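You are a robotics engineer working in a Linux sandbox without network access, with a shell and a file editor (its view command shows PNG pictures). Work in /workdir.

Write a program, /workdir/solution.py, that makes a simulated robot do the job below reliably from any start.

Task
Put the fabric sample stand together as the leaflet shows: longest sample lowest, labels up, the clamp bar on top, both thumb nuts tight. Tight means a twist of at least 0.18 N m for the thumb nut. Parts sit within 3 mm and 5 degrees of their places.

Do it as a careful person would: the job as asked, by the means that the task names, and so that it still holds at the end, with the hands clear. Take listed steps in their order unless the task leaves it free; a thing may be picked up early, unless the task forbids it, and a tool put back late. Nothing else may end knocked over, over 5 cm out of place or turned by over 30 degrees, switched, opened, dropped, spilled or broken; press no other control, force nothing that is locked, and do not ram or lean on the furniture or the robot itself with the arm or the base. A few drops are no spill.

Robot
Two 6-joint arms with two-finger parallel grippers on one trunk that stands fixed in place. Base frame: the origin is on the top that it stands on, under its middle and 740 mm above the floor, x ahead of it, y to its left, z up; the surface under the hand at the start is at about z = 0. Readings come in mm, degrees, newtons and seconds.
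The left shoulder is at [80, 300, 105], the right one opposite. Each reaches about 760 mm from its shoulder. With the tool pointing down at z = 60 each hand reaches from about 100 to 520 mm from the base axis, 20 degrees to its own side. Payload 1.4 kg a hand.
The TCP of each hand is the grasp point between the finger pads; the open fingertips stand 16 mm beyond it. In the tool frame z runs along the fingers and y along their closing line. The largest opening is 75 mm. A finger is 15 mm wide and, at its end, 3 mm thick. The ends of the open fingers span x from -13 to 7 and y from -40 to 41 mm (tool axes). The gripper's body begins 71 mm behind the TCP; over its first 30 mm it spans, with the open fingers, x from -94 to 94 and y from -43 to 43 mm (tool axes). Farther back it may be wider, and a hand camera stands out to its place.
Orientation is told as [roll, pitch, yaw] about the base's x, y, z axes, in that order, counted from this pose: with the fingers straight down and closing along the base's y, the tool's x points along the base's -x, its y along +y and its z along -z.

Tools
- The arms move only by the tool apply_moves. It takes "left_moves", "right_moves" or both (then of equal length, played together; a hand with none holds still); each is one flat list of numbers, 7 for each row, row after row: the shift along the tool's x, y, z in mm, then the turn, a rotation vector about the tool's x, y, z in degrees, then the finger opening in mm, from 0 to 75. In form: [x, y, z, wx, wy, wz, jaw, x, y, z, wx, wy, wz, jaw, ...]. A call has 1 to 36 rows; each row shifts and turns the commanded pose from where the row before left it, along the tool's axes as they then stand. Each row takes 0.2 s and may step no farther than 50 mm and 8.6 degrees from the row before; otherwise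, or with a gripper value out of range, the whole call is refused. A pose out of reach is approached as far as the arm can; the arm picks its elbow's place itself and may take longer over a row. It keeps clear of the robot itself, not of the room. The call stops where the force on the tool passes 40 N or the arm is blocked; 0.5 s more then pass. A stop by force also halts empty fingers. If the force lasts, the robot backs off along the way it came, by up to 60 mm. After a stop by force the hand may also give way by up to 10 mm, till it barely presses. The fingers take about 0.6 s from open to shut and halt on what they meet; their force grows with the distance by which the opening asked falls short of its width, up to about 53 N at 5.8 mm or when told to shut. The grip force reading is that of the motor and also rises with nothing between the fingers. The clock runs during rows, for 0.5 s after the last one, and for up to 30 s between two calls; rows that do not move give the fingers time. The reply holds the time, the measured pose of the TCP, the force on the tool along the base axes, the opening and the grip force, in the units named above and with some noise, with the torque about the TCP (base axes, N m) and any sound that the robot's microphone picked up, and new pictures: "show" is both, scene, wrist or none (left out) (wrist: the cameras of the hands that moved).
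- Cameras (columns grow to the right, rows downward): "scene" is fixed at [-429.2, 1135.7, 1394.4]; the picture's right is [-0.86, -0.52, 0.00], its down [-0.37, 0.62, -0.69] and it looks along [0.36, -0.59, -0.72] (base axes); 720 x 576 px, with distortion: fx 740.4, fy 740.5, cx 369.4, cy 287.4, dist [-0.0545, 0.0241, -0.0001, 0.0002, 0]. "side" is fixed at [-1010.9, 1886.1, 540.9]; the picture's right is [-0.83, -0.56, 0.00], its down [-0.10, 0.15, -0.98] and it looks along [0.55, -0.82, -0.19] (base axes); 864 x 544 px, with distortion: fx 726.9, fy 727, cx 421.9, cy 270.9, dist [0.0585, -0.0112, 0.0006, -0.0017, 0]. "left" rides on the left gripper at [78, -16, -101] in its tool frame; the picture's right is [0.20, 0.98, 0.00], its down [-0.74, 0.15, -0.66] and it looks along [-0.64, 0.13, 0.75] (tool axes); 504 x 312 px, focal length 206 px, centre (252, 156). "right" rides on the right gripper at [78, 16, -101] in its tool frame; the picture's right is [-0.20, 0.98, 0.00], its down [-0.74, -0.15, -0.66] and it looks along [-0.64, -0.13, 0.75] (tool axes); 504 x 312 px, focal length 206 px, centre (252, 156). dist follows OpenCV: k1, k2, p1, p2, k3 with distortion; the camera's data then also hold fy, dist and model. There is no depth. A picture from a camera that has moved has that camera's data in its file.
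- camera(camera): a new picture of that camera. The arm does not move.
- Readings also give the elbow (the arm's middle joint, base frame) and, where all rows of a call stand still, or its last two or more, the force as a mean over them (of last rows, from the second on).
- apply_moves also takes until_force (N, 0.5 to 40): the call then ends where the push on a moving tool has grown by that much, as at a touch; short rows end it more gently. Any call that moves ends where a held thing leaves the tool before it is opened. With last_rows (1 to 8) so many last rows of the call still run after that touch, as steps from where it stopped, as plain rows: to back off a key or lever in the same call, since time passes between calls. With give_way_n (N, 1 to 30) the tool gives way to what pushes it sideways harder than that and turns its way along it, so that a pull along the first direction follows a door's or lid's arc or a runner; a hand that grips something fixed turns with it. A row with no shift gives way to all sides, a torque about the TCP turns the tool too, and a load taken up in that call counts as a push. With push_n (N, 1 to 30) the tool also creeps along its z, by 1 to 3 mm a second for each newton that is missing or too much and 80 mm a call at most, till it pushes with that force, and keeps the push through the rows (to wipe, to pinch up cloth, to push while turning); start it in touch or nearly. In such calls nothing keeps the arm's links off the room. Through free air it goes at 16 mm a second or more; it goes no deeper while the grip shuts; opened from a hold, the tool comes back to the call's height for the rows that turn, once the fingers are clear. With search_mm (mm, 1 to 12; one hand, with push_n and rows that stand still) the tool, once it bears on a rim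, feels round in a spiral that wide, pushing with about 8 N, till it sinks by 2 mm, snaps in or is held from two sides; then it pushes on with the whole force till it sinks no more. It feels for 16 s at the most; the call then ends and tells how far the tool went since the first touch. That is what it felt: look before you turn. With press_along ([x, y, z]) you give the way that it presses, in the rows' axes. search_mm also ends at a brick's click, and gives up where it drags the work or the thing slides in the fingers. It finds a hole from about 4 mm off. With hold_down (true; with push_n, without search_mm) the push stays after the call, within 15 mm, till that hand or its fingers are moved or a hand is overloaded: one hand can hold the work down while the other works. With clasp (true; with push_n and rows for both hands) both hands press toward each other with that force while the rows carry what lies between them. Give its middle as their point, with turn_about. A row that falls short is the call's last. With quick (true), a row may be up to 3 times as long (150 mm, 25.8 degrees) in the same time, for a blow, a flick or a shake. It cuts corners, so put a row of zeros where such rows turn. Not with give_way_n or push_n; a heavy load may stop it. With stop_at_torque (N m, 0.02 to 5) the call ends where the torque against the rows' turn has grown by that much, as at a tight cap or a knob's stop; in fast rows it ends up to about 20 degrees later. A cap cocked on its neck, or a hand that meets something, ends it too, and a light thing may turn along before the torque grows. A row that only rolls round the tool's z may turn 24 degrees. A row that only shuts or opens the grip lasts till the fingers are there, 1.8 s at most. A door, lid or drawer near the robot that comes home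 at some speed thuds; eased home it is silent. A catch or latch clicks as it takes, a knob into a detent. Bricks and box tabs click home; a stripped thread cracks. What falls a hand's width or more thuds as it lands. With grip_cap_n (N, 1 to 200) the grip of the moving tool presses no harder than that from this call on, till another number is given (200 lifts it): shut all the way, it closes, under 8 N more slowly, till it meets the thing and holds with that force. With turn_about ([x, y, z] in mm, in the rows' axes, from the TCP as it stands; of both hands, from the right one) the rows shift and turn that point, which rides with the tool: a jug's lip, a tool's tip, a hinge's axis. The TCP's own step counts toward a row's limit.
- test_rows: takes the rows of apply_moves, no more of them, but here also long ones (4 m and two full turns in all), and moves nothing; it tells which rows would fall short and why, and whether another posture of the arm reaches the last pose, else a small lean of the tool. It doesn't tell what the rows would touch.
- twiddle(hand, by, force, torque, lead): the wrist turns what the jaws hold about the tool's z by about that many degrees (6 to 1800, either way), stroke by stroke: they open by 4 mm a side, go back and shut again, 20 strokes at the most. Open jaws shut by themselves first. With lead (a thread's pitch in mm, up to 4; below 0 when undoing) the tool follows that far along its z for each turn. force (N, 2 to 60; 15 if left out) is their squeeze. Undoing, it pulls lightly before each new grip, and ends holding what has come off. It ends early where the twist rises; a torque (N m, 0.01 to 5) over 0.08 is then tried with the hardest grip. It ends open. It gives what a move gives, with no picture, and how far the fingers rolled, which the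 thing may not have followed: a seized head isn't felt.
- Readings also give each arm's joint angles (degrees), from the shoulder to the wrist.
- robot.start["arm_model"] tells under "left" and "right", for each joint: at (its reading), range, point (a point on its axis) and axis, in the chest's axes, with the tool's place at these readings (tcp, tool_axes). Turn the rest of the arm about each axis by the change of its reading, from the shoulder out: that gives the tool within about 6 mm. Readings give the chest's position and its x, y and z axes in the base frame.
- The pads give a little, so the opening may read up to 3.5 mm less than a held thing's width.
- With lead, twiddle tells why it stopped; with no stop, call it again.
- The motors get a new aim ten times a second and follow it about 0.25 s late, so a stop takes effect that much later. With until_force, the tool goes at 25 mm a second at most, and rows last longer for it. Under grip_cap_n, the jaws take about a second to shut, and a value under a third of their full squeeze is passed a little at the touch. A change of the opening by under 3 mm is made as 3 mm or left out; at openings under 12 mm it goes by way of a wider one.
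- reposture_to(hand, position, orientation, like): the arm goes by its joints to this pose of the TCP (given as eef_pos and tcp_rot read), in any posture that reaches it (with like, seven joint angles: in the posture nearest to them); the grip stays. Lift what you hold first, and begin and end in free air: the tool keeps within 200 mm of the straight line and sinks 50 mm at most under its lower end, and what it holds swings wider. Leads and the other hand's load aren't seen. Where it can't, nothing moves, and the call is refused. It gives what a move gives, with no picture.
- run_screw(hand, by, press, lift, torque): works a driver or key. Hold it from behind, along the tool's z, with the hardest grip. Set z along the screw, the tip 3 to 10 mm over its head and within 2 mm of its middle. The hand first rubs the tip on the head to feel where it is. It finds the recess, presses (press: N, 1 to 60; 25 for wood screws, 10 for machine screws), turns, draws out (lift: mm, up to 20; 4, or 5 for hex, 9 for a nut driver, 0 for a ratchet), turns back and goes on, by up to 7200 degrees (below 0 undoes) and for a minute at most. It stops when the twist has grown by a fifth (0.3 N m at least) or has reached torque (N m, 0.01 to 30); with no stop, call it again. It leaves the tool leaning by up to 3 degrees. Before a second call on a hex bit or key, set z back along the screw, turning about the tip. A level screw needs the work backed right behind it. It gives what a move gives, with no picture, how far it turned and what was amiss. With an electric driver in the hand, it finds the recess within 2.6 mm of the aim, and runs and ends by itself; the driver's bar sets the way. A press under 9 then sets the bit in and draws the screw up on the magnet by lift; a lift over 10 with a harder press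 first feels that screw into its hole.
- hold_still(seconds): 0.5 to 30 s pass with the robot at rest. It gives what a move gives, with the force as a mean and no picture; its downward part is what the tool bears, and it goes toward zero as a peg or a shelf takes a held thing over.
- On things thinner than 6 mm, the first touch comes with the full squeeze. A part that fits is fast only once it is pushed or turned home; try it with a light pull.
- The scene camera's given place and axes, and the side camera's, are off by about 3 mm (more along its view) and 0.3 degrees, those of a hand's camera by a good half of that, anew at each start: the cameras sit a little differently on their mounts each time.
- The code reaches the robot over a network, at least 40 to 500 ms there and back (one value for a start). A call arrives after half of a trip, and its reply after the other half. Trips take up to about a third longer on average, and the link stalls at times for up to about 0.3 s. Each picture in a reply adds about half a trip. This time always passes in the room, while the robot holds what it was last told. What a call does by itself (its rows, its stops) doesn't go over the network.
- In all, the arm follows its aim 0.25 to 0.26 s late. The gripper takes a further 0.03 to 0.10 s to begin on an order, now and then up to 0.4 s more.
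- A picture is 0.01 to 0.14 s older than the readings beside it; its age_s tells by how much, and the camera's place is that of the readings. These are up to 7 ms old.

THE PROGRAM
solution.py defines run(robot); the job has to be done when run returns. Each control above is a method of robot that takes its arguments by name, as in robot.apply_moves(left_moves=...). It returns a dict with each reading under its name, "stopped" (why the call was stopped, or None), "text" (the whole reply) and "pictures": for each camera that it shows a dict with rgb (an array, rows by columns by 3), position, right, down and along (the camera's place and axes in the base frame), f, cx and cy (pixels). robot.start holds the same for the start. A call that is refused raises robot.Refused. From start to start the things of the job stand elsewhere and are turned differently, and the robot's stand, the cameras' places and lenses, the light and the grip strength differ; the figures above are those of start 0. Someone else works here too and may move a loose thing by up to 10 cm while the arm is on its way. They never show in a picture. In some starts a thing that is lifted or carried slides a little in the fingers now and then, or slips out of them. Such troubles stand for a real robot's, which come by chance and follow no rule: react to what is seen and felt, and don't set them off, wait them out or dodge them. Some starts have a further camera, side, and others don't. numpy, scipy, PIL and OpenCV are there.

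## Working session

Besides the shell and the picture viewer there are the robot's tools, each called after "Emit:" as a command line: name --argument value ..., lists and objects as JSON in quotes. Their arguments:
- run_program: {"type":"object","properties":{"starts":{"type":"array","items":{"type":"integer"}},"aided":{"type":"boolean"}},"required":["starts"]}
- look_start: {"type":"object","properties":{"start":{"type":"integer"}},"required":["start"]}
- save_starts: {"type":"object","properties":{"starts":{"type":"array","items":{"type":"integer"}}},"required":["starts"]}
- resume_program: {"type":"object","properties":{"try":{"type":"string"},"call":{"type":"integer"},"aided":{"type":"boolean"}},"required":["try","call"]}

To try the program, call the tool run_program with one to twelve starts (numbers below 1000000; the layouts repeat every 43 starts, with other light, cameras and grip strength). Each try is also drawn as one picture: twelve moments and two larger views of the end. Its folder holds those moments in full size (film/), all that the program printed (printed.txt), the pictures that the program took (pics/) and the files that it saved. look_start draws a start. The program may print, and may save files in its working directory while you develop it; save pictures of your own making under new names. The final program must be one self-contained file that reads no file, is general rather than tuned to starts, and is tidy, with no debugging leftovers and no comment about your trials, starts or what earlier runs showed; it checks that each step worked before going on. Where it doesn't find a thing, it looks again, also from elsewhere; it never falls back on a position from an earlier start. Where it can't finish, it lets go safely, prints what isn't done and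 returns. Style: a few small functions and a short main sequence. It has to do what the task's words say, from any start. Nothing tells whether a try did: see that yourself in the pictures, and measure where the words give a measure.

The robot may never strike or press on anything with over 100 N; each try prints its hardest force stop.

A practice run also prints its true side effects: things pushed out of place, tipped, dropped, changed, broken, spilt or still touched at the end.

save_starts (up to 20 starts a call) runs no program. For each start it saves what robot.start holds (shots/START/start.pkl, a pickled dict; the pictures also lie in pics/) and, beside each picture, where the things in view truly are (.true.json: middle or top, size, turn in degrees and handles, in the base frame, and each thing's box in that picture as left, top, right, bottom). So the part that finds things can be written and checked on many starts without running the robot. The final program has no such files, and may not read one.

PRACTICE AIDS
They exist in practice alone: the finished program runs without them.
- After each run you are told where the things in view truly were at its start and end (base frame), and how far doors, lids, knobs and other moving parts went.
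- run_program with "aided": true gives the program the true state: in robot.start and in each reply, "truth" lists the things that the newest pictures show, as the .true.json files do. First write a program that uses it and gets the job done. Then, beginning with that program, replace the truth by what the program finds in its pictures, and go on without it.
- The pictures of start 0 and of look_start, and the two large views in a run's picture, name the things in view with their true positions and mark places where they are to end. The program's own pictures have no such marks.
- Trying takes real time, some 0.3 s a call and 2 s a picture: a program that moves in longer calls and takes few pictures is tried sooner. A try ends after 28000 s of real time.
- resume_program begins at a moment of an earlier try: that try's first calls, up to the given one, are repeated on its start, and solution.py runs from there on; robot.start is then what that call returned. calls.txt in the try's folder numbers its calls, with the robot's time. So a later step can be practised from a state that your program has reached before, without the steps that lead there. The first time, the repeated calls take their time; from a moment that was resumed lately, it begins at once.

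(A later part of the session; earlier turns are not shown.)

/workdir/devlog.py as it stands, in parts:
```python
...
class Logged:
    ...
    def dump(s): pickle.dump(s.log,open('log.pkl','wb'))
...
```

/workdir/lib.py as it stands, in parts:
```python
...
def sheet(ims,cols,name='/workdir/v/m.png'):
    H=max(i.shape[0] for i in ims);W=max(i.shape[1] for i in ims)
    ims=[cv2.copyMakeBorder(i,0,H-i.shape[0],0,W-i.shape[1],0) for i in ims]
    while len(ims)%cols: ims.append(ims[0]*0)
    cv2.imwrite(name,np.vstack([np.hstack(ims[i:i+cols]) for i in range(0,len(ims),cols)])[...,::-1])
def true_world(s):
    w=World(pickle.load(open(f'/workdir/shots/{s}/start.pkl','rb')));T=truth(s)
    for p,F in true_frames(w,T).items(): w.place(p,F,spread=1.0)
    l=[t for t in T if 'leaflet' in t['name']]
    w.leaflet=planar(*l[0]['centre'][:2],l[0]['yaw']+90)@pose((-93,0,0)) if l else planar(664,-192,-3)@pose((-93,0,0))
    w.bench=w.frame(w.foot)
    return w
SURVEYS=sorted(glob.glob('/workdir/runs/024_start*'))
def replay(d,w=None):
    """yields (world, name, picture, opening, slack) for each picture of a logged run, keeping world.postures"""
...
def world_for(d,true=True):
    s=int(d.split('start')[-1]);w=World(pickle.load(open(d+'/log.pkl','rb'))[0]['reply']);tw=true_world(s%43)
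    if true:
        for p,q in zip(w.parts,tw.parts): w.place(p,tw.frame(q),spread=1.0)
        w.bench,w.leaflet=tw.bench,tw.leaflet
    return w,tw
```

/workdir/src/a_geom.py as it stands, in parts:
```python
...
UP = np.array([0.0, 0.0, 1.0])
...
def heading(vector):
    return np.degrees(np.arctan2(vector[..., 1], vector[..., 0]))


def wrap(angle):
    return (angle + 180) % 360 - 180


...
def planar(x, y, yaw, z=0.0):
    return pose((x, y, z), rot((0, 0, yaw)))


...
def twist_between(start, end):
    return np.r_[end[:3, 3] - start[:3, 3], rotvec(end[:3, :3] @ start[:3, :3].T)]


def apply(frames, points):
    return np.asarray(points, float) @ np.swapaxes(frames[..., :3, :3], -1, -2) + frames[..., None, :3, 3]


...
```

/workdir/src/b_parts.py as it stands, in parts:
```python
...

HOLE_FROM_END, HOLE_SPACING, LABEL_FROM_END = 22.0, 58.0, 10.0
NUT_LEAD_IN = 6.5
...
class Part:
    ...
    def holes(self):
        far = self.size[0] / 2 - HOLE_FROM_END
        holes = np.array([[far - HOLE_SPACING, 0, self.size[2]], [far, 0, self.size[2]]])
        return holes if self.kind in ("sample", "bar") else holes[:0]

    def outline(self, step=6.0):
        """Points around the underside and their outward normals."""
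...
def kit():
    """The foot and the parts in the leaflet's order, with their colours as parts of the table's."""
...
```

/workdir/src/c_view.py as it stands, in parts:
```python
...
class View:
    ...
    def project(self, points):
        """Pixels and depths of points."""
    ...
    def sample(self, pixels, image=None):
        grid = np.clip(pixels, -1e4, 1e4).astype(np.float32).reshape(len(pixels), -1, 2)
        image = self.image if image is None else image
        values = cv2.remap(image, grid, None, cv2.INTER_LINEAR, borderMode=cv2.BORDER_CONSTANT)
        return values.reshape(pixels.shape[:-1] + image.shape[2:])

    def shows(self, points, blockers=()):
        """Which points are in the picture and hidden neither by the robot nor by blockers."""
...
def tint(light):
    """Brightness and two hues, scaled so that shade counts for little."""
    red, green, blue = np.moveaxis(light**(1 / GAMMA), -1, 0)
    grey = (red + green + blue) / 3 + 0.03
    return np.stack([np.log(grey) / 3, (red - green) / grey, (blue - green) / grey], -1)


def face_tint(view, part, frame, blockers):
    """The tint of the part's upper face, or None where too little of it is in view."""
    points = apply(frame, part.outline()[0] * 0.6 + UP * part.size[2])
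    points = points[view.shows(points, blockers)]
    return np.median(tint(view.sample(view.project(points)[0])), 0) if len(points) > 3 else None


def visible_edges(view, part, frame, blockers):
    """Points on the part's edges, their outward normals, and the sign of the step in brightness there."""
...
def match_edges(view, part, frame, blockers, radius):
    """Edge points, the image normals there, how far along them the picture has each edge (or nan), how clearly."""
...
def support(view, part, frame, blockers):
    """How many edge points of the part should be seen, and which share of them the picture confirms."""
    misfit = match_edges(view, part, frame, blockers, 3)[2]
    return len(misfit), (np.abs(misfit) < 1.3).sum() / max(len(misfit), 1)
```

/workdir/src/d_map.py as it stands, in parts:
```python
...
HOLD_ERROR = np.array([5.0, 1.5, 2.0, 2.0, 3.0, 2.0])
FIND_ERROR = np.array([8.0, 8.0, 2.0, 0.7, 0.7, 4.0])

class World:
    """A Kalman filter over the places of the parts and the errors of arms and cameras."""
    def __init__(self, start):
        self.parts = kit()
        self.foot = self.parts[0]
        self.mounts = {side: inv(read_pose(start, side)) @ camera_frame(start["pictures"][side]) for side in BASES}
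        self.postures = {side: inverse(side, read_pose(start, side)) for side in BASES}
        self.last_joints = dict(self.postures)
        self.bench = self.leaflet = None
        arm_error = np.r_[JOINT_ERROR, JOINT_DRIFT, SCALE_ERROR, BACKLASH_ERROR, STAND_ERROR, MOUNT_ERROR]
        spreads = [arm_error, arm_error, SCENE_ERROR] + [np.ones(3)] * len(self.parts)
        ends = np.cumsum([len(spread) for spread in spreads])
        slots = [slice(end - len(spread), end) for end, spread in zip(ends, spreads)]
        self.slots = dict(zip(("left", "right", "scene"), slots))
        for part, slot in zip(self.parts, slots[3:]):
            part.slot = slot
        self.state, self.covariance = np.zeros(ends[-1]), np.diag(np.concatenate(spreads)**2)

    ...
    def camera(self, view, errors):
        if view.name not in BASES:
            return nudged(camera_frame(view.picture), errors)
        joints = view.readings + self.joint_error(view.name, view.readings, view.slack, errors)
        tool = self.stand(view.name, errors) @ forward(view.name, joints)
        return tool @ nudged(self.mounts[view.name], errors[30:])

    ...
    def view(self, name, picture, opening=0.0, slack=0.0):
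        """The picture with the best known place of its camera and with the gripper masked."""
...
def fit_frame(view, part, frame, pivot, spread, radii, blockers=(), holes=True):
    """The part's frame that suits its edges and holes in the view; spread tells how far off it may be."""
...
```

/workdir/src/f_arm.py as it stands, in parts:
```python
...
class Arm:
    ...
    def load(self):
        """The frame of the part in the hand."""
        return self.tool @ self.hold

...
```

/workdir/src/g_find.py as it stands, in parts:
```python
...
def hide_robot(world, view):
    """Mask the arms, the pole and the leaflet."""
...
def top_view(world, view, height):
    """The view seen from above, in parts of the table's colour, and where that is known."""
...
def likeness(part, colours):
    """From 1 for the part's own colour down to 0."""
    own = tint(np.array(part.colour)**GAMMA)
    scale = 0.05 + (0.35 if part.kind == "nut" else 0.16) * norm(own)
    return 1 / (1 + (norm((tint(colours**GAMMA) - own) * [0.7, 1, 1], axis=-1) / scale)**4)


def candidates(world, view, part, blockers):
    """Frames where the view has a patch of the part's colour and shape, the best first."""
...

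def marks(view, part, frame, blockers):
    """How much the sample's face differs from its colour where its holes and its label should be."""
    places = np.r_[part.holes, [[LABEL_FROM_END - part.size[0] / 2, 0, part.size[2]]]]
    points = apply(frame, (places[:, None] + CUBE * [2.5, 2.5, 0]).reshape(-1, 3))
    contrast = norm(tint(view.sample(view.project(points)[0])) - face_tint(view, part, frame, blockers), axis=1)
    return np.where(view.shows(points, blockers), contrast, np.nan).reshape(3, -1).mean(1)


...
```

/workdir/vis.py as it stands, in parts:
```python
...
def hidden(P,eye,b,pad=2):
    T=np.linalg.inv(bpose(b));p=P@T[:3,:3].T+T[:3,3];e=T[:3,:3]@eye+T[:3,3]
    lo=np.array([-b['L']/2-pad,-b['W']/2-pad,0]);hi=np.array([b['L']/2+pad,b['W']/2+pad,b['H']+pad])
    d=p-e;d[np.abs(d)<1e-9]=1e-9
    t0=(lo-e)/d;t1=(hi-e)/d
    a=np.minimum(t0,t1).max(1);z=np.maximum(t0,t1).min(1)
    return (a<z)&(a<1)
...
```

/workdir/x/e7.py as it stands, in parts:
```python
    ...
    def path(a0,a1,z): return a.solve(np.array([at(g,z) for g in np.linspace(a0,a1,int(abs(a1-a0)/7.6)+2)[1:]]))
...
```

View /workdir/v/m.png

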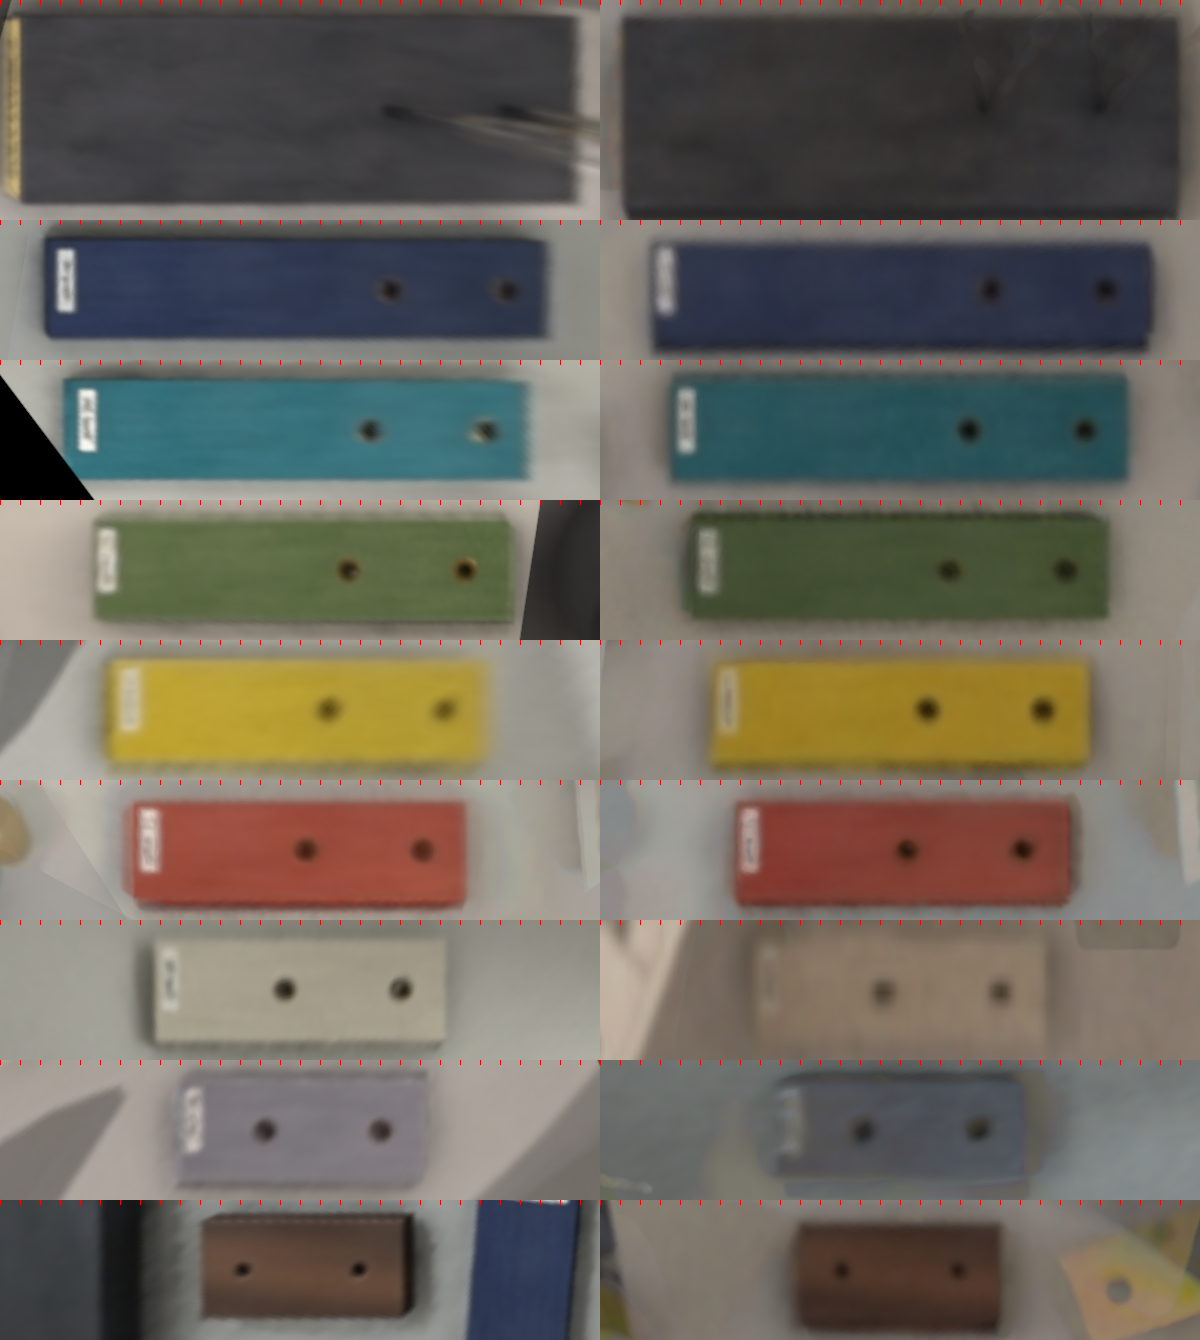

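```bash
cd /workdir && python3 - <<'E'
import re
s=open('src/g_find.py').read()
i=s.index('def marks(')
s=s[:i]+'''def landmarks(part):
    """Spots (x, y, sign) at the part's ends, holes and label: 1 where the look differs from the face's, else -1."""
    end = part.size[0] / 2
    spots = [(side * (end + 9), y, 1) for side in (-1, 1) for y in (-15, 15)]
    spots += [(side * (end - 5), y, -1) for side in (-1, 1) for y in (15, 19)]
    spots += [(x + step, 0, 1 if abs(step) < 5 else -1) for x in part.holes[:, 0] for step in (-12, -1.5, 0, 1.5, 12)]
    spots += [(LABEL_FROM_END - end, y, 1) for y in (-14, -5, 4) if part.kind == "sample"]
    return np.array(spots)


def agreement(view, part, frames, face, blockers):
    """For each frame and landmark from 1, where the view bears it out, to -1; 0 where it is hidden."""
    spots = landmarks(part)
    points = apply(frames, np.c_[spots[:, :2], np.full(len(spots), part.size[2])])
    contrast = norm(tint(view.sample(view.project(points)[0])) - face, axis=-1)
    return (1 - 2 / (1 + (contrast / 0.045)**3)) * spots[:, 2] * view.shows(points, blockers)


def find(world, view, part, blockers):
    """The frame at which the view shows the part, or None."""
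    found = []
    for frame, score in candidates(world, view, part, blockers):
        frame = fit_frame(view, part, frame, frame[:3, 3], FIND_ERROR, (6, 4, 3), blockers, holes=False)
        face = face_tint(view, part, frame, blockers)
        if face is None:
            continue
        if part.kind != "nut":
            turns = (0, 180) if part.kind == "sample" else (180 * (frame[0, 0] < 0),)
            frames = frame @ np.array([planar(along, 0, turn) for along, turn in product(np.arange(-60, 61, 1.5), turns)])
            frame = frames[agreement(view, part, frames, face, blockers).sum(1).argmax()]
        frame = fit_frame(view, part, frame, frame[:3, 3], FIND_ERROR, (3, 2, 2), blockers, holes=False)
        count, share = support(view, part, frame, blockers)
        marks = agreement(view, part, frame[None], face, blockers)[0]
        found.append((score, share, count / len(part.outline()[0]), marks, frame))
    return found
'''
open('src/g_find.py','w').write(s)
s=open('src/b_parts.py').read().replace('22.0, 58.0, 10.0','22.0, 58.0, 8.0');open('src/b_parts.py','w').write(s)
s=open('src/d_map.py').read().replace('FIND_ERROR = np.array([8.0, 8.0, 2.0, 0.7, 0.7, 4.0])','FIND_ERROR = np.array([8.0, 8.0, 4.0, 1.0, 1.0, 4.0])');open('src/d_map.py','w').write(s)
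E
cat > t/det2.py <<'E'
import sys;sys.path.insert(0,'/workdir')
from lib import *
# collects all candidates with features and truth label
out=[]
def check(tag,w,tw,v,tol):
    for p,q in zip(w.parts[:-1],tw.parts):
        T=[tw.frame(q)] if p.kind!='nut' else [tw.frame(n) for n in tw.parts[-2:]]
        vis=max(v.shows(apply(F,p.outline()[0]+UP*p.size[2])).mean() for F in T)
        dist=min(norm(F[:3,3]-v.camera[:3,3]) for F in T)
        c=[]
        for score,share,cnt,marks,F in find(w,v,p,[]):
            e=min((twist_between(G,F) for G in T),key=lambda e:norm(e[:2]))
            if p.kind=='nut': e[3:]=0
            if p.kind=='bar': e[5]=min(abs(wrap(heading(F[:3,0])-heading(T[0][:3,0])+k)) for k in (0,180))
            c.append(dict(score=score,share=share,cnt=cnt,marks=marks,F=F,e=e,ok=norm(e[:2])<tol and abs(e[5])<10,face=face_tint(v,p,F,[]),d=norm(F[:3,3]-v.camera[:3,3])))
        out.append(dict(tag=tag,name=p.name,kind=p.kind,vis=vis,dist=dist,c=c,cam=v.name))
k=int(sys.argv[1])
for s in range(k,43,2):
    tw=true_world(s);st=pickle.load(open(f'/workdir/shots/{s}/start.pkl','rb'));w=World(st);w.bench,w.leaflet=tw.bench,tw.leaflet
    v=w.view('scene',st['pictures']['scene']);hide_robot(w,v);check((s,0),w,tw,v,20)
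for d in SURVEYS[k::2]:
    w,tw=world_for(d,False);w.bench,w.leaflet=tw.bench,tw.leaflet
    for i,(n,pic,op,sl) in enumerate(replay(d,w)):
        v=w.view(n,pic,op,sl);hide_robot(w,v);check((int(d.split('start')[-1]),i),w,tw,v,20 if n=='scene' else 45)
pickle.dump(out,open(f'/tmp/det{k}.pkl','wb'))
E
export OMP_NUM_THREADS=1 OPENBLAS_NUM_THREADS=1; time (python3 t/det2.py 0 & python3 t/det2.py 1; wait)
```

```text
real	3m24.079s
user	6m14.940s
sys	0m27.055s
```

```bash
cd /workdir && cat > t/det3.py <<'E'
import sys;sys.path.insert(0,'/workdir')
from lib import *
D=sum((pickle.load(open(f'/tmp/det{k}.pkl','rb')) for k in (0,1)),[])
def feat(c,kind):
    m=c['marks'];seen=(m!=0)
    holes=m[8:18].reshape(2,5) if kind in('sample','bar') else np.zeros((2,5))
    hs=holes[:,1:4].mean(1)
    return np.r_[c['score'],c['share'],c['cnt'],m.sum()/max(seen.sum(),1),seen.mean(),hs.max(),hs.min(),c['d']]
for name in [p.name for p in kit()[:-1]]:
    T=np.array([feat(c,e['kind']) for e in D if e['name']==name for c in e['c'][:1] if c['ok']]);F=np.array([feat(c,e['kind']) for e in D if e['name']==name for c in e['c'] if not c['ok']])
    nv=sum(1 for e in D if e['name']==name and e['vis']>.8 and (e['cam']=='scene' or e['dist']<500));ng=sum(1 for e in D if e['name']==name and e['vis']>.8 and (e['cam']=='scene' or e['dist']<500) and any(c['ok'] for c in e['c']))
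    print(name,'visible',nv,'with good cand',ng,'true',len(T),'false',len(F))
    for q in (3,10,50): print('  T',q,np.percentile(T,q,0))
    if len(F):
        for q in (50,90,99): print('  F',q,np.percentile(F,q,0))
E
python3 t/det3.py
```

```text
foot visible 44 with good cand 44 true 93 false 68
  T 3 [  0.28   0.39   0.39   0.09   0.38   0.     0.   358.39]
  T 10 [  0.31   0.62   0.45   0.17   0.5    0.     0.   376.37]
  T 50 [   0.5     0.94    0.76    0.61    1.      0.      0.   1087.01]
  F 50 [  0.28   0.55   0.62   0.37   0.5    0.     0.   539.26]
  F 90 [   0.4     0.79    0.84    0.95    1.      0.      0.   1901.79]
  F 99 [   0.48    0.9     1.      1.      1.      0.      0.   2066.48]
navy sample visible 54 with good cand 54 true 92 false 85
  T 3 [  0.3    0.66   0.64   0.31   0.33   0.     0.   311.94]
  T 10 [  0.43   0.73   0.77   0.44   0.48   0.16   0.   365.82]
  T 50 [   0.71    0.93    1.34    0.64    0.86    0.99    0.99 1275.18]
  F 50 [   0.42    0.67    1.08    0.4     0.67    0.99    0.   1290.54]
  F 90 [   0.51    0.93    1.41    0.66    1.      1.      1.   2141.36]
  F 99 [   0.62    1.      1.5     0.95    1.      1.      1.   2441.96]
teal sample visible 47 with good cand 47 true 87 false 68
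  T 3 [  0.31   0.64   0.62   0.34   0.33   0.     0.   307.88]
  T 10 [  0.36   0.69   0.72   0.45   0.48   0.4    0.   347.25]
  T 50 [   0.7     0.91    1.2     0.64    0.81    1.      0.99 1087.95]
  F 50 [  0.4    0.62   1.12   0.5    0.67   0.99   0.34 531.83]
  F 90 [   0.53    0.91    1.5     0.7     1.      1.      1.   1581.44]
  F 99 [   0.61    0.94    1.5     1.      1.      1.      1.   1958.87]
green sample visible 74 with good cand 74 true 96 false 55
  T 3 [  0.32   0.51   0.57   0.56   0.33   0.     0.   313.05]
  T 10 [  0.48   0.57   0.76   0.66   0.55   0.98   0.   347.24]
  T 50 [   0.77    0.84    1.44    0.81    1.      1.      0.99 1074.58]
  F 50 [  0.47   0.43   1.47   0.43   0.95   0.99   0.23 699.39]
  F 90 [   0.57    0.69    1.5     0.62    1.      1.      1.   1647.06]
  F 99 [   0.66    0.85    1.5     0.88    1.      1.      1.   1786.24]
yellow sample visible 59 with good cand 59 true 86 false 67
  T 3 [  0.31   0.66   0.59   0.38   0.33   0.     0.   314.65]
  T 10 [  0.49   0.72   0.82   0.45   0.5    0.24   0.   384.02]
  T 50 [   0.72    0.88    1.44    0.63    1.      0.99    0.98 1181.33]
  F 50 [  0.33   0.56   1.01   0.38   0.62   0.97   0.   600.01]
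  F 90 [   0.49    0.83    1.4     0.72    0.97    1.      0.99 2054.08]
  F 99 [   0.68    0.98    1.5     0.91    1.      1.      1.   2064.04]
red sample visible 53 with good cand 53 true 88 false 83
  T 3 [  0.33   0.62   0.62   0.29   0.36   0.     0.   332.64]
  T 10 [  0.42   0.69   0.8    0.5    0.52   0.97   0.   351.58]
  T 50 [   0.73    0.89    1.38    0.73    1.      1.      0.99 1019.91]
  F 50 [   0.37    0.51    1.35    0.53    0.86    0.99    0.79 1124.62]
  F 90 [   0.5     0.83    1.5     0.76    1.      1.      0.99 1867.85]
  F 99 [   0.67    0.99    1.5     0.98    1.      1.      1.   1901.04]
beige sample visible 48 with good cand 45 true 59 false 116
  T 3 [  0.26   0.53   0.82   0.36   0.46   0.48  -0.32 348.83]
  T 10 [  0.3    0.62   0.99   0.52   0.61   0.78   0.   433.85]
  T 50 [   0.45    0.74    1.5     0.71    1.      0.98    0.96 1366.28]
  F 50 [   0.29    0.46    1.5     0.17    1.      0.     -0.81 1265.84]
  F 90 [   0.36    0.68    1.5     0.52    1.      0.99    0.88 1779.84]
  F 99 [   0.51    0.82    1.5     0.71    1.      1.      1.   2217.56]
grey sample visible 46 with good cand 45 true 71 false 45
  T 3 [  0.29   0.58   0.52   0.6    0.44   0.73   0.   293.02]
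  T 10 [  0.33   0.62   0.85   0.66   0.57   0.93   0.   386.47]
  T 50 [   0.54    0.85    1.5     0.84    1.      0.99    0.97 1361.09]
  F 50 [  0.29   0.5    1.23   0.34   0.86   0.9    0.   572.  ]
  F 90 [   0.38    0.72    1.5     0.74    1.      1.      0.9  1722.03]
  F 99 [   0.57    0.74    1.5     0.91    1.      1.      0.99 2084.19]
clamp bar visible 53 with good cand 53 true 77 false 56
  T 3 [  0.43   0.57   0.6    0.23   0.5    0.41   0.   293.8 ]
  T 10 [  0.47   0.71   0.8    0.29   0.5    0.75   0.   327.26]
  T 50 [   0.75    0.87    1.5     0.44    1.      0.93    0.79 1248.86]
  F 50 [   0.31    0.41    1.      0.29    0.75    0.99    0.51 1156.26]
  F 90 [   0.41    0.79    1.5     0.68    1.      1.      0.98 1911.05]
  F 99 [   0.79    0.95    1.5     0.9     1.      1.      1.   2147.36]
first thumb nut visible 107 with good cand 103 true 117 false 348
  T 3 [  0.63   0.7    0.58  -0.3    0.5    0.     0.   313.49]
  T 10 [  0.76   0.93   0.92  -0.12   0.75   0.     0.   343.82]
  T 50 [   0.92    1.      1.      0.      1.      0.      0.   1101.85]
  F 50 [  0.41   0.62   1.     0.     1.     0.     0.   703.24]
  F 90 [   0.53    0.8     1.      0.53    1.      0.      0.   1961.24]
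  F 99 [   0.8     1.      1.      1.      1.      0.      0.   2139.15]
```

```bash
cd /workdir && cat > t/det4.py <<'E'
import sys;sys.path.insert(0,'/workdir')
from lib import *
D=sum((pickle.load(open(f'/tmp/det{k}.pkl','rb')) for k in (0,1)),[])
def accept(c,kind):
    m=c['marks'];seen=(m!=0)
    if c['share']<.55 or c['cnt']<.6: return False
    if kind=='nut': return c['score']>.62 and c['share']>.8
    if kind=='foot': return c['score']>.4 and c['share']>.7 and m[:4].sum()>1
    hs=m[8:18].reshape(2,5)[:,1:4].mean(1)
    return hs.max()>.6 and hs.min()>-.1 and m[:4].sum()>.8 and c['score']>.3 and m.sum()/seen.sum()>.25
st={}
for e in D:
    c=[c for c in e['c'] if accept(c,e['kind'])]
    good=e['vis']>.8 and (e['cam']=='scene' or e['dist']<500)
    r='hidden' if not c and not good else 'miss' if not c else 'ok' if c[0]['ok'] else 'FALSE'
    st.setdefault(e['name'],{}).setdefault(r,0);st[e['name']][r]+=1
    if r in('miss','FALSE'):
        k=c[0] if c else next((c for c in e['c'] if c['ok']),None)
        print(e['tag'],e['cam'],e['name'][:10],r,round(e['vis'],2),k and (np.array([k['score'],k['share'],k['cnt'],k['d']]),k['F'][:2,3].round(),k['e'][[0,1,5]].round(),''.join('+' if x>.3 else '-' if x<-.3 else '.' for x in k['marks'])))
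for k,v in st.items(): print(k,v)
E
python3 t/det4.py | sed 's/array//g' | tr -s ' '
```

```text
(12, 0) scene teal sampl FALSE 0.62 (([ 0.46, 0.71, 1.05, 1426.19]), ([410., 266.]), ([ -9., 1., 179.]), '+.++..--+...+.+++-...')
(20, 0) scene grey sampl miss 1.0 (([ 0.28, 1. , 1.5 , 2261.09]), ([ 519., -305.]), ([-0., -8., -0.]), '+++++++++++++++++++++')
(22, 0) scene green samp miss 0.88 (([ 0.72, 0.49, 1.38, 1112.22]), ([167., 61.]), ([ 0., -1., -0.]), '++..++...++++.+++.+++')
(30, 0) scene clamp bar miss 1.0 (([ 0.48, 0.54, 1.5 , 1570.82]), ([ 208., -247.]), ([ 2., 11., 1.]), '++++++---+++--+++-')
(34, 0) scene beige samp miss 1.0 (([ 0.28, 0.72, 1.5 , 2309.21]), ([ 809., -224.]), ([ 4., -8., 1.]), '++++++++++++++++++.--')
(134, 2) left foot miss 0.91 (([ 0.46, 0.49, 0.87, 379.27]), ([378., 103.]), ([ 13., -17., -3.]), '++--++++')
(134, 4) left green samp miss 1.0 (([ 0.93, 0.83, 1.5 , 415.9 ]), ([437., 504.]), ([25., 27., 3.]), '++++++---+.-+.+++.---')
(134, 6) left foot miss 1.0 (([ 0.49, 0.34, 0.81, 426.54]), ([379., 79.]), ([ 14., -41., -0.]), '++..++++')
(141, 2) left foot miss 0.93 (([ 0.54, 0.62, 0.93, 370.07]), ([363., 119.]), ([-2., -1., 1.]), '++++++--')
(141, 3) right yellow sam FALSE 0.51 (([ 0.31, 0.82, 0.93, 439.03]), ([423., -34.]), ([-11., -12., 178.]), '++++----......+++-+++')
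(141, 6) left foot miss 1.0 (([ 0.64, 0.49, 1. , 403.53]), ([369., 134.]), ([ 4., 14., 2.]), '++++++--')
(141, 6) left first thum miss 1.0 (([ 0.92, 0.7 , 1. , 413.4 ]), ([388., 216.]), ([-12., 6., 0.]), '++++----')
(147, 3) right foot miss 0.9 (([ 0.8 , 0.65, 1. , 375.64]), ([ 398., -160.]), ([13., -8., 1.]), '++++++--')
(147, 8) right foot miss 0.95 (([ 0.46, 0.25, 0.98, 429.51]), ([ 402., -140.]), ([17., 12., 0.]), '++.-++++')
(147, 8) right red sample miss 1.0 (([ 0.7 , 0.62, 1.5 , 462.51]), ([283., 101.]), ([19., 22., 1.]), '++..+..-+--.-+..+-+++')
(151, 3) right foot miss 1.0 (([ 0.75, 0.85, 0.99, 370.84]), ([ 389., -170.]), ([24., 10., 3.]), '--.+++--')
(151, 10) right beige samp miss 1.0 (([ 0.34, 0.38, 1.5 , 459.38]), ([ 556., -583.]), ([ 35., -18., 2.]), '++++++++++++++-++-++.')
(158, 0) scene green samp miss 1.0 (([ 0.84, 0.54, 1.5 , 958.17]), ([151., 600.]), ([-3., 1., 0.]), '++++.++++++++++++++++')
(158, 1) scene green samp miss 1.0 (([ 0.84, 0.55, 1.5 , 958.15]), ([151., 600.]), ([-3., 1., 0.]), '++++.++++++++++++++++')
(158, 2) left navy sampl miss 0.8 (([ 0.72, 1. , 1.1 , 418.23]), ([285., -51.]), ([16., -2., 6.]), '........+++++.++++...')
(158, 5) scene green samp miss 1.0 (([ 0.84, 0.53, 1.5 , 958.26]), ([151., 600.]), ([-3., 1., 0.]), '+++++++.+++++++++++++')
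(158, 5) scene beige samp miss 0.8 None
(158, 6) left foot miss 0.92 (([ 0.49, 0.65, 0.71, 338.89]), ([285., 195.]), ([-30., 25., 6.]), '+.++..++')
(158, 6) left grey sampl FALSE 1.0 (([ 0.63, 0.73, 1.5 , 536.61]), ([ 336., -164.]), ([ 8., 12., -173.]), '++.+--+++++++++++++++')
(166, 3) right teal sampl FALSE 0.68 (([ 0.58, 0.91, 1.22, 542.11]), ([360., 181.]), ([-19., 44., 3.]), '+...-+..++++-+....+++')
(166, 8) right teal sampl FALSE 0.59 (([ 0.39, 0.92, 1.18, 545.61]), ([351., 175.]), ([-28., 38., 1.]), '++..--..+++++.....+++')
(21, 0) scene red sample FALSE 0.61 (([ 0.55, 0.59, 1.35, 1348.77]), ([480., 264.]), ([ 24., -61., 180.]), '++..--++-++++++++-+++')
(25, 0) scene green samp miss 1.0 (([ 0.82, 0.46, 1.4 , 1038.32]), ([333., 395.]), ([-3., 1., -1.]), '+++++++++++++++++++++')
(27, 0) scene navy sampl FALSE 0.67 (([ 0.47, 0.94, 0.94, 1457.09]), ([ 632., -454.]), ([ 55., 44., 179.]), '++......++++.......++')
(27, 0) scene grey sampl miss 1.0 None
(35, 0) scene beige samp miss 1.0 None
(37, 0) scene beige samp miss 1.0 None
(138, 4) left first thum miss 1.0 None
(138, 9) left first thum miss 1.0 (([ 0.95, 0.57, 1. , 358.16]), ([561., 235.]), ([-29., 6., 0.]), '++++----')
(143, 3) right yellow sam miss 0.92 (([ 0.66, 0.85, 1.23, 402.49]), ([ 432., -337.]), ([ 9., 17., -3.]), '++..++..+-.+-+-...+++')
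(143, 3) right red sample FALSE 0.53 (([ 0.43, 0.58, 0.7 , 469.48]), ([405., 42.]), ([23., 45., 3.]), '..++..++....++++++...')
(143, 3) right first thum FALSE 1.0 (([ 0.74, 1. , 1. , 504.45]), ([263., 171.]), ([14., 48., 0.]), '+.++----')
(143, 5) right navy sampl miss 0.81 (([ 0.53, 0.46, 0.98, 440.51]), ([ 375., -609.]), ([ 22., -33., 1.]), '+++.++..........+----')
(143, 7) left red sample FALSE 0.39 (([ 0.45, 0.84, 1.5 , 459.78]), ([398., 52.]), ([16., 55., 3.]), '++++--++++++.++++++++')
(143, 7) left first thum FALSE 1.0 (([ 0.94, 0.97, 1. , 338.04]), ([265., 167.]), ([16., 44., 0.]), '++++----')
(143, 8) right first thum FALSE 1.0 (([ 0.74, 1. , 1. , 527.21]), ([252., 205.]), ([ 3., 82., 0.]), '++++----')
(143, 10) right beige samp miss 1.0 (([ 0.4 , 0.7 , 1.5 , 469.82]), ([ 508., -627.]), ([24., -6., -1.]), '.-++++++-++.++++++---')
(148, 2) left navy sampl FALSE 0.56 (([ 0.32, 0.99, 0.88, 585.52]), ([ 312., -255.]), ([ 42., -37., 7.]), '..++..---++++.++++...')
(148, 3) right teal sampl FALSE 0.77 (([ 0.56, 0.65, 1.12, 580.6 ]), ([406., 205.]), ([33., 55., 0.]), '..++..-.-+++++++++...')
(148, 3) right yellow sam miss 0.96 (([ 0.82, 0.77, 1.39, 394.14]), ([ 406., -102.]), ([23., 15., -2.]), '+.++++---++++-++++---')
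(148, 8) right first thum FALSE 1.0 (([ 0.72, 1. , 1. , 721.95]), ([335., 403.]), ([ 41., 102., 0.]), '++++----')
(148, 10) right beige samp miss 1.0 (([ 0.5 , 0.65, 1.5 , 391.05]), ([ 612., -364.]), ([13., -5., -5.]), '.-++++++.+++++++++---')
(163, 1) scene yellow sam FALSE 0.65 (([ 0.61, 0.75, 1.24, 1719.85]), ([ 529., -184.]), ([ 16., 25., -180.]), '+++.--..+++++++++.+++')
(169, 0) scene navy sampl FALSE 0.56 (([ 0.42, 0.76, 0.98, 2159.63]), ([ 672., -169.]), ([ 44., 57., -180.]), '.++.++..++++......+++')
(169, 1) scene red sample FALSE 0.59 (([ 0.61, 0.55, 1.35, 1896.1 ]), ([292., 129.]), ([ 39., 49., -180.]), '++-.--..-++++-+++++++')
(169, 6) scene red sample FALSE 0.59 (([ 0.35, 0.99, 1.01, 1867.6 ]), ([251., 89.]), ([ -2., 9., 180.]), '++..--..-++++.....+..')
(169, 7) left clamp bar FALSE 1.0 (([ 0.41, 0.87, 1.5 , 607.48]), ([ 254., -303.]), ([ -0., -53., 8.]), '.+++.+-.-+++--+++-')
foot {'hidden': 110, 'ok': 51, 'miss': 8}
navy sample {'ok': 76, 'hidden': 88, 'miss': 2, 'FALSE': 3}
teal sample {'hidden': 89, 'ok': 76, 'FALSE': 4}
green sample {'ok': 82, 'hidden': 81, 'miss': 6}
yellow sample {'ok': 73, 'hidden': 92, 'FALSE': 2, 'miss': 2}
red sample {'ok': 84, 'hidden': 79, 'miss': 1, 'FALSE': 5}
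beige sample {'hidden': 112, 'ok': 50, 'miss': 7}
grey sample {'ok': 64, 'hidden': 102, 'miss': 2, 'FALSE': 1}
clamp bar {'ok': 71, 'hidden': 96, 'miss': 1, 'FALSE': 1}
first thumb nut {'ok': 107, 'hidden': 55, 'miss': 3, 'FALSE': 4}
```

```bash
cd /workdir && cat > t/d5.py <<'E'
import sys;sys.path.insert(0,'/workdir')
from lib import *
ims=[]
for s,k in ((35,6),(37,6),(27,7),(25,3),(20,7),(34,6)):
    tw=true_world(s);st=pickle.load(open(f'/workdir/shots/{s}/start.pkl','rb'));w=World(st);w.bench,w.leaflet=tw.bench,tw.leaflet
    v=w.view('scene',st['pictures']['scene']);hide_robot(w,v);p=w.parts[k];F=tw.frame(tw.parts[k])
    col,known=top_view(w,v,8);like=likeness(p,cv2.GaussianBlur(col,(0,0),.8))
    i,j=np.int32((F[:2,3]-[-150,-850])/3)
    sl=np.s_[max(i-50,0):i+50,max(j-50,0):j+50]
    print(s,p.name,p.colour,np.median(col[i-4:i+5,j-4:j+5].reshape(-1,3),0),np.median(col[sl].reshape(-1,3),0))
    a=np.uint8(np.clip(col[sl]*160,0,255));b=np.uint8(np.dstack([like[sl]*255]*2+[known[sl]*255]))
    ims.append(cv2.resize(np.hstack([a,b]),None,fx=2,fy=2))
    G=fit_frame(v,p,F,F[:3,3],FIND_ERROR,(6,4,3,2,2),[],False)
    P,N,S=visible_edges(v,p,G,[]);m=match_edges(v,p,G,[],3)[2]
    print('  ',[(sg,(S==sg).sum(),round((np.abs(m[S==sg])<1.3).mean(),2)) for sg in(-1,0,1)])
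sheet(ims,3)
E
python3 t/d5.py
```

```text
35 beige sample (0.97, 0.93, 0.87) [0.83 0.79 0.74] [0.8  0.78 0.76]
   [(-1, np.int64(33), np.float64(0.3)), (0, np.int64(33), np.float64(0.42)), (1, np.int64(33), np.float64(0.42))]
37 beige sample (0.97, 0.93, 0.87) [0.8  0.75 0.68] [0.8  0.78 0.76]
   [(-1, np.int64(33), np.float64(1.0)), (0, np.int64(33), np.float64(0.97)), (1, np.int64(33), np.float64(0.64))]
27 grey sample (0.67, 0.675, 0.74) [0.47 0.48 0.52] [0.74 0.73 0.7 ]
   [(-1, np.int64(30), np.float64(0.93)), (0, np.int64(30), np.float64(0.97)), (1, np.int64(30), np.float64(1.0))]
25 green sample (0.5, 0.6, 0.42) [0.49 0.6  0.41] [1.03 1.03 1.04]
   [(-1, np.int64(35), np.float64(0.06)), (0, np.int64(53), np.float64(0.34)), (1, np.int64(35), np.float64(1.0))]
20 grey sample (0.67, 0.675, 0.74) [0.54 0.54 0.58] [0.72 0.71 0.7 ]
   [(-1, np.int64(30), np.float64(1.0)), (0, np.int64(30), np.float64(1.0)), (1, np.int64(30), np.float64(1.0))]
34 beige sample (0.97, 0.93, 0.87) [0.99 0.94 0.88] [0.96 0.95 0.94]
   [(-1, np.int64(33), np.float64(0.97)), (0, np.int64(33), np.float64(0.97)), (1, np.int64(33), np.float64(0.21))]
```

View /workdir/v/m.png

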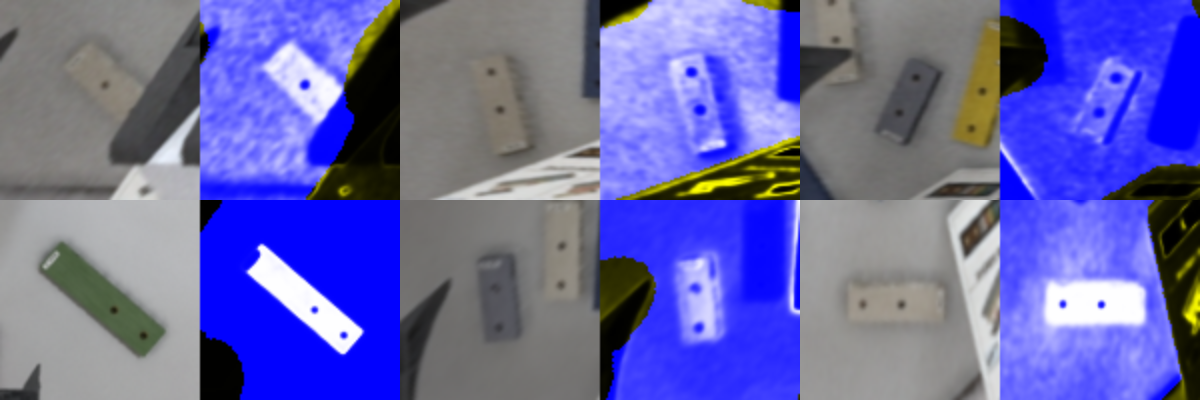

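```bash
cd /workdir && cat > t/d6.py <<'E'
import sys;sys.path.insert(0,'/workdir')
from lib import *
ims=[]
for s,k in ((25,3),(22,3),(29,3)):
    tw=true_world(s);st=pickle.load(open(f'/workdir/shots/{s}/start.pkl','rb'));w=World(st);w.bench,w.leaflet=tw.bench,tw.leaflet
    v=w.view('scene',st['pictures']['scene']);hide_robot(w,v);p=w.parts[k];F=tw.frame(tw.parts[k])
    G=fit_frame(v,p,F,F[:3,3],FIND_ERROR,(6,4,3,2,2),[],False)
    P,N,S=visible_edges(v,p,G,[]);m=match_edges(v,p,G,[],3)[2]
    for sg in(-1,0,1): print(sg,m[S==sg][::3].round(1))
    im=cv2.resize(v.picture['rgb'],None,fx=5,fy=5,interpolation=cv2.INTER_CUBIC)
    for u,sg in zip(v.project(P)[0],S): cv2.circle(im,tuple(np.int32(u*5+2)),1,[(255,0,0),(255,255,0),(0,0,255)][int(sg)+1],-1)
    c=np.int32(v.project(F[:3,3])[0]*5);ims.append(im[max(c[1]-230,0):c[1]+230,c[0]-200:c[0]+200])
sheet(ims,3)
E
python3 t/d6.py
```

```text
-1 [ nan  nan  nan  nan  nan -1.1  nan  nan  nan  nan  nan  nan]
0 [ 0.1  0.1  0.   0.2  0.7  0.9  nan  3.1  2.9  3.2 -2.3  2.8  3.1  nan  3.2  3.1  3.2  3.2]
1 [-0.  -0.  -0.1 -0.   0.2  0.  -0.1 -0.   0.   0.   0.  -0. ]
-1 [-0.6  nan  nan  nan  nan  nan  nan  nan  nan  nan  nan  nan  nan  nan  nan]
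0 [ nan -0.3 -0.3 -0.3  nan  nan  nan  nan  nan  0.2 -0.4  nan]
1 [ 0.1  0.1  0.1 -0.2 -0.  -0.3  0.  -0.1  0.2  0.1  0.1 -0.   0.  -0.3 -0.1]
-1 [ nan  nan  nan  nan -0.4 -0.5 -0.5 -0.6 -0.8 -0.4 -0.6 -0.3 -0.9 -0.3 -0.2]
0 [-0.1 -0.2  0.2  0.1  0.9 -0.   0.1 -0.1  0.1  0.2  0.6  0.  -0.6  0.  -0. ]
1 [-0.1 -0.1 -0.1  0.1  0.3  0.2  0.1  0.3  0.1  0.1  0.2  0.3  0.   0.1  0.2]
```

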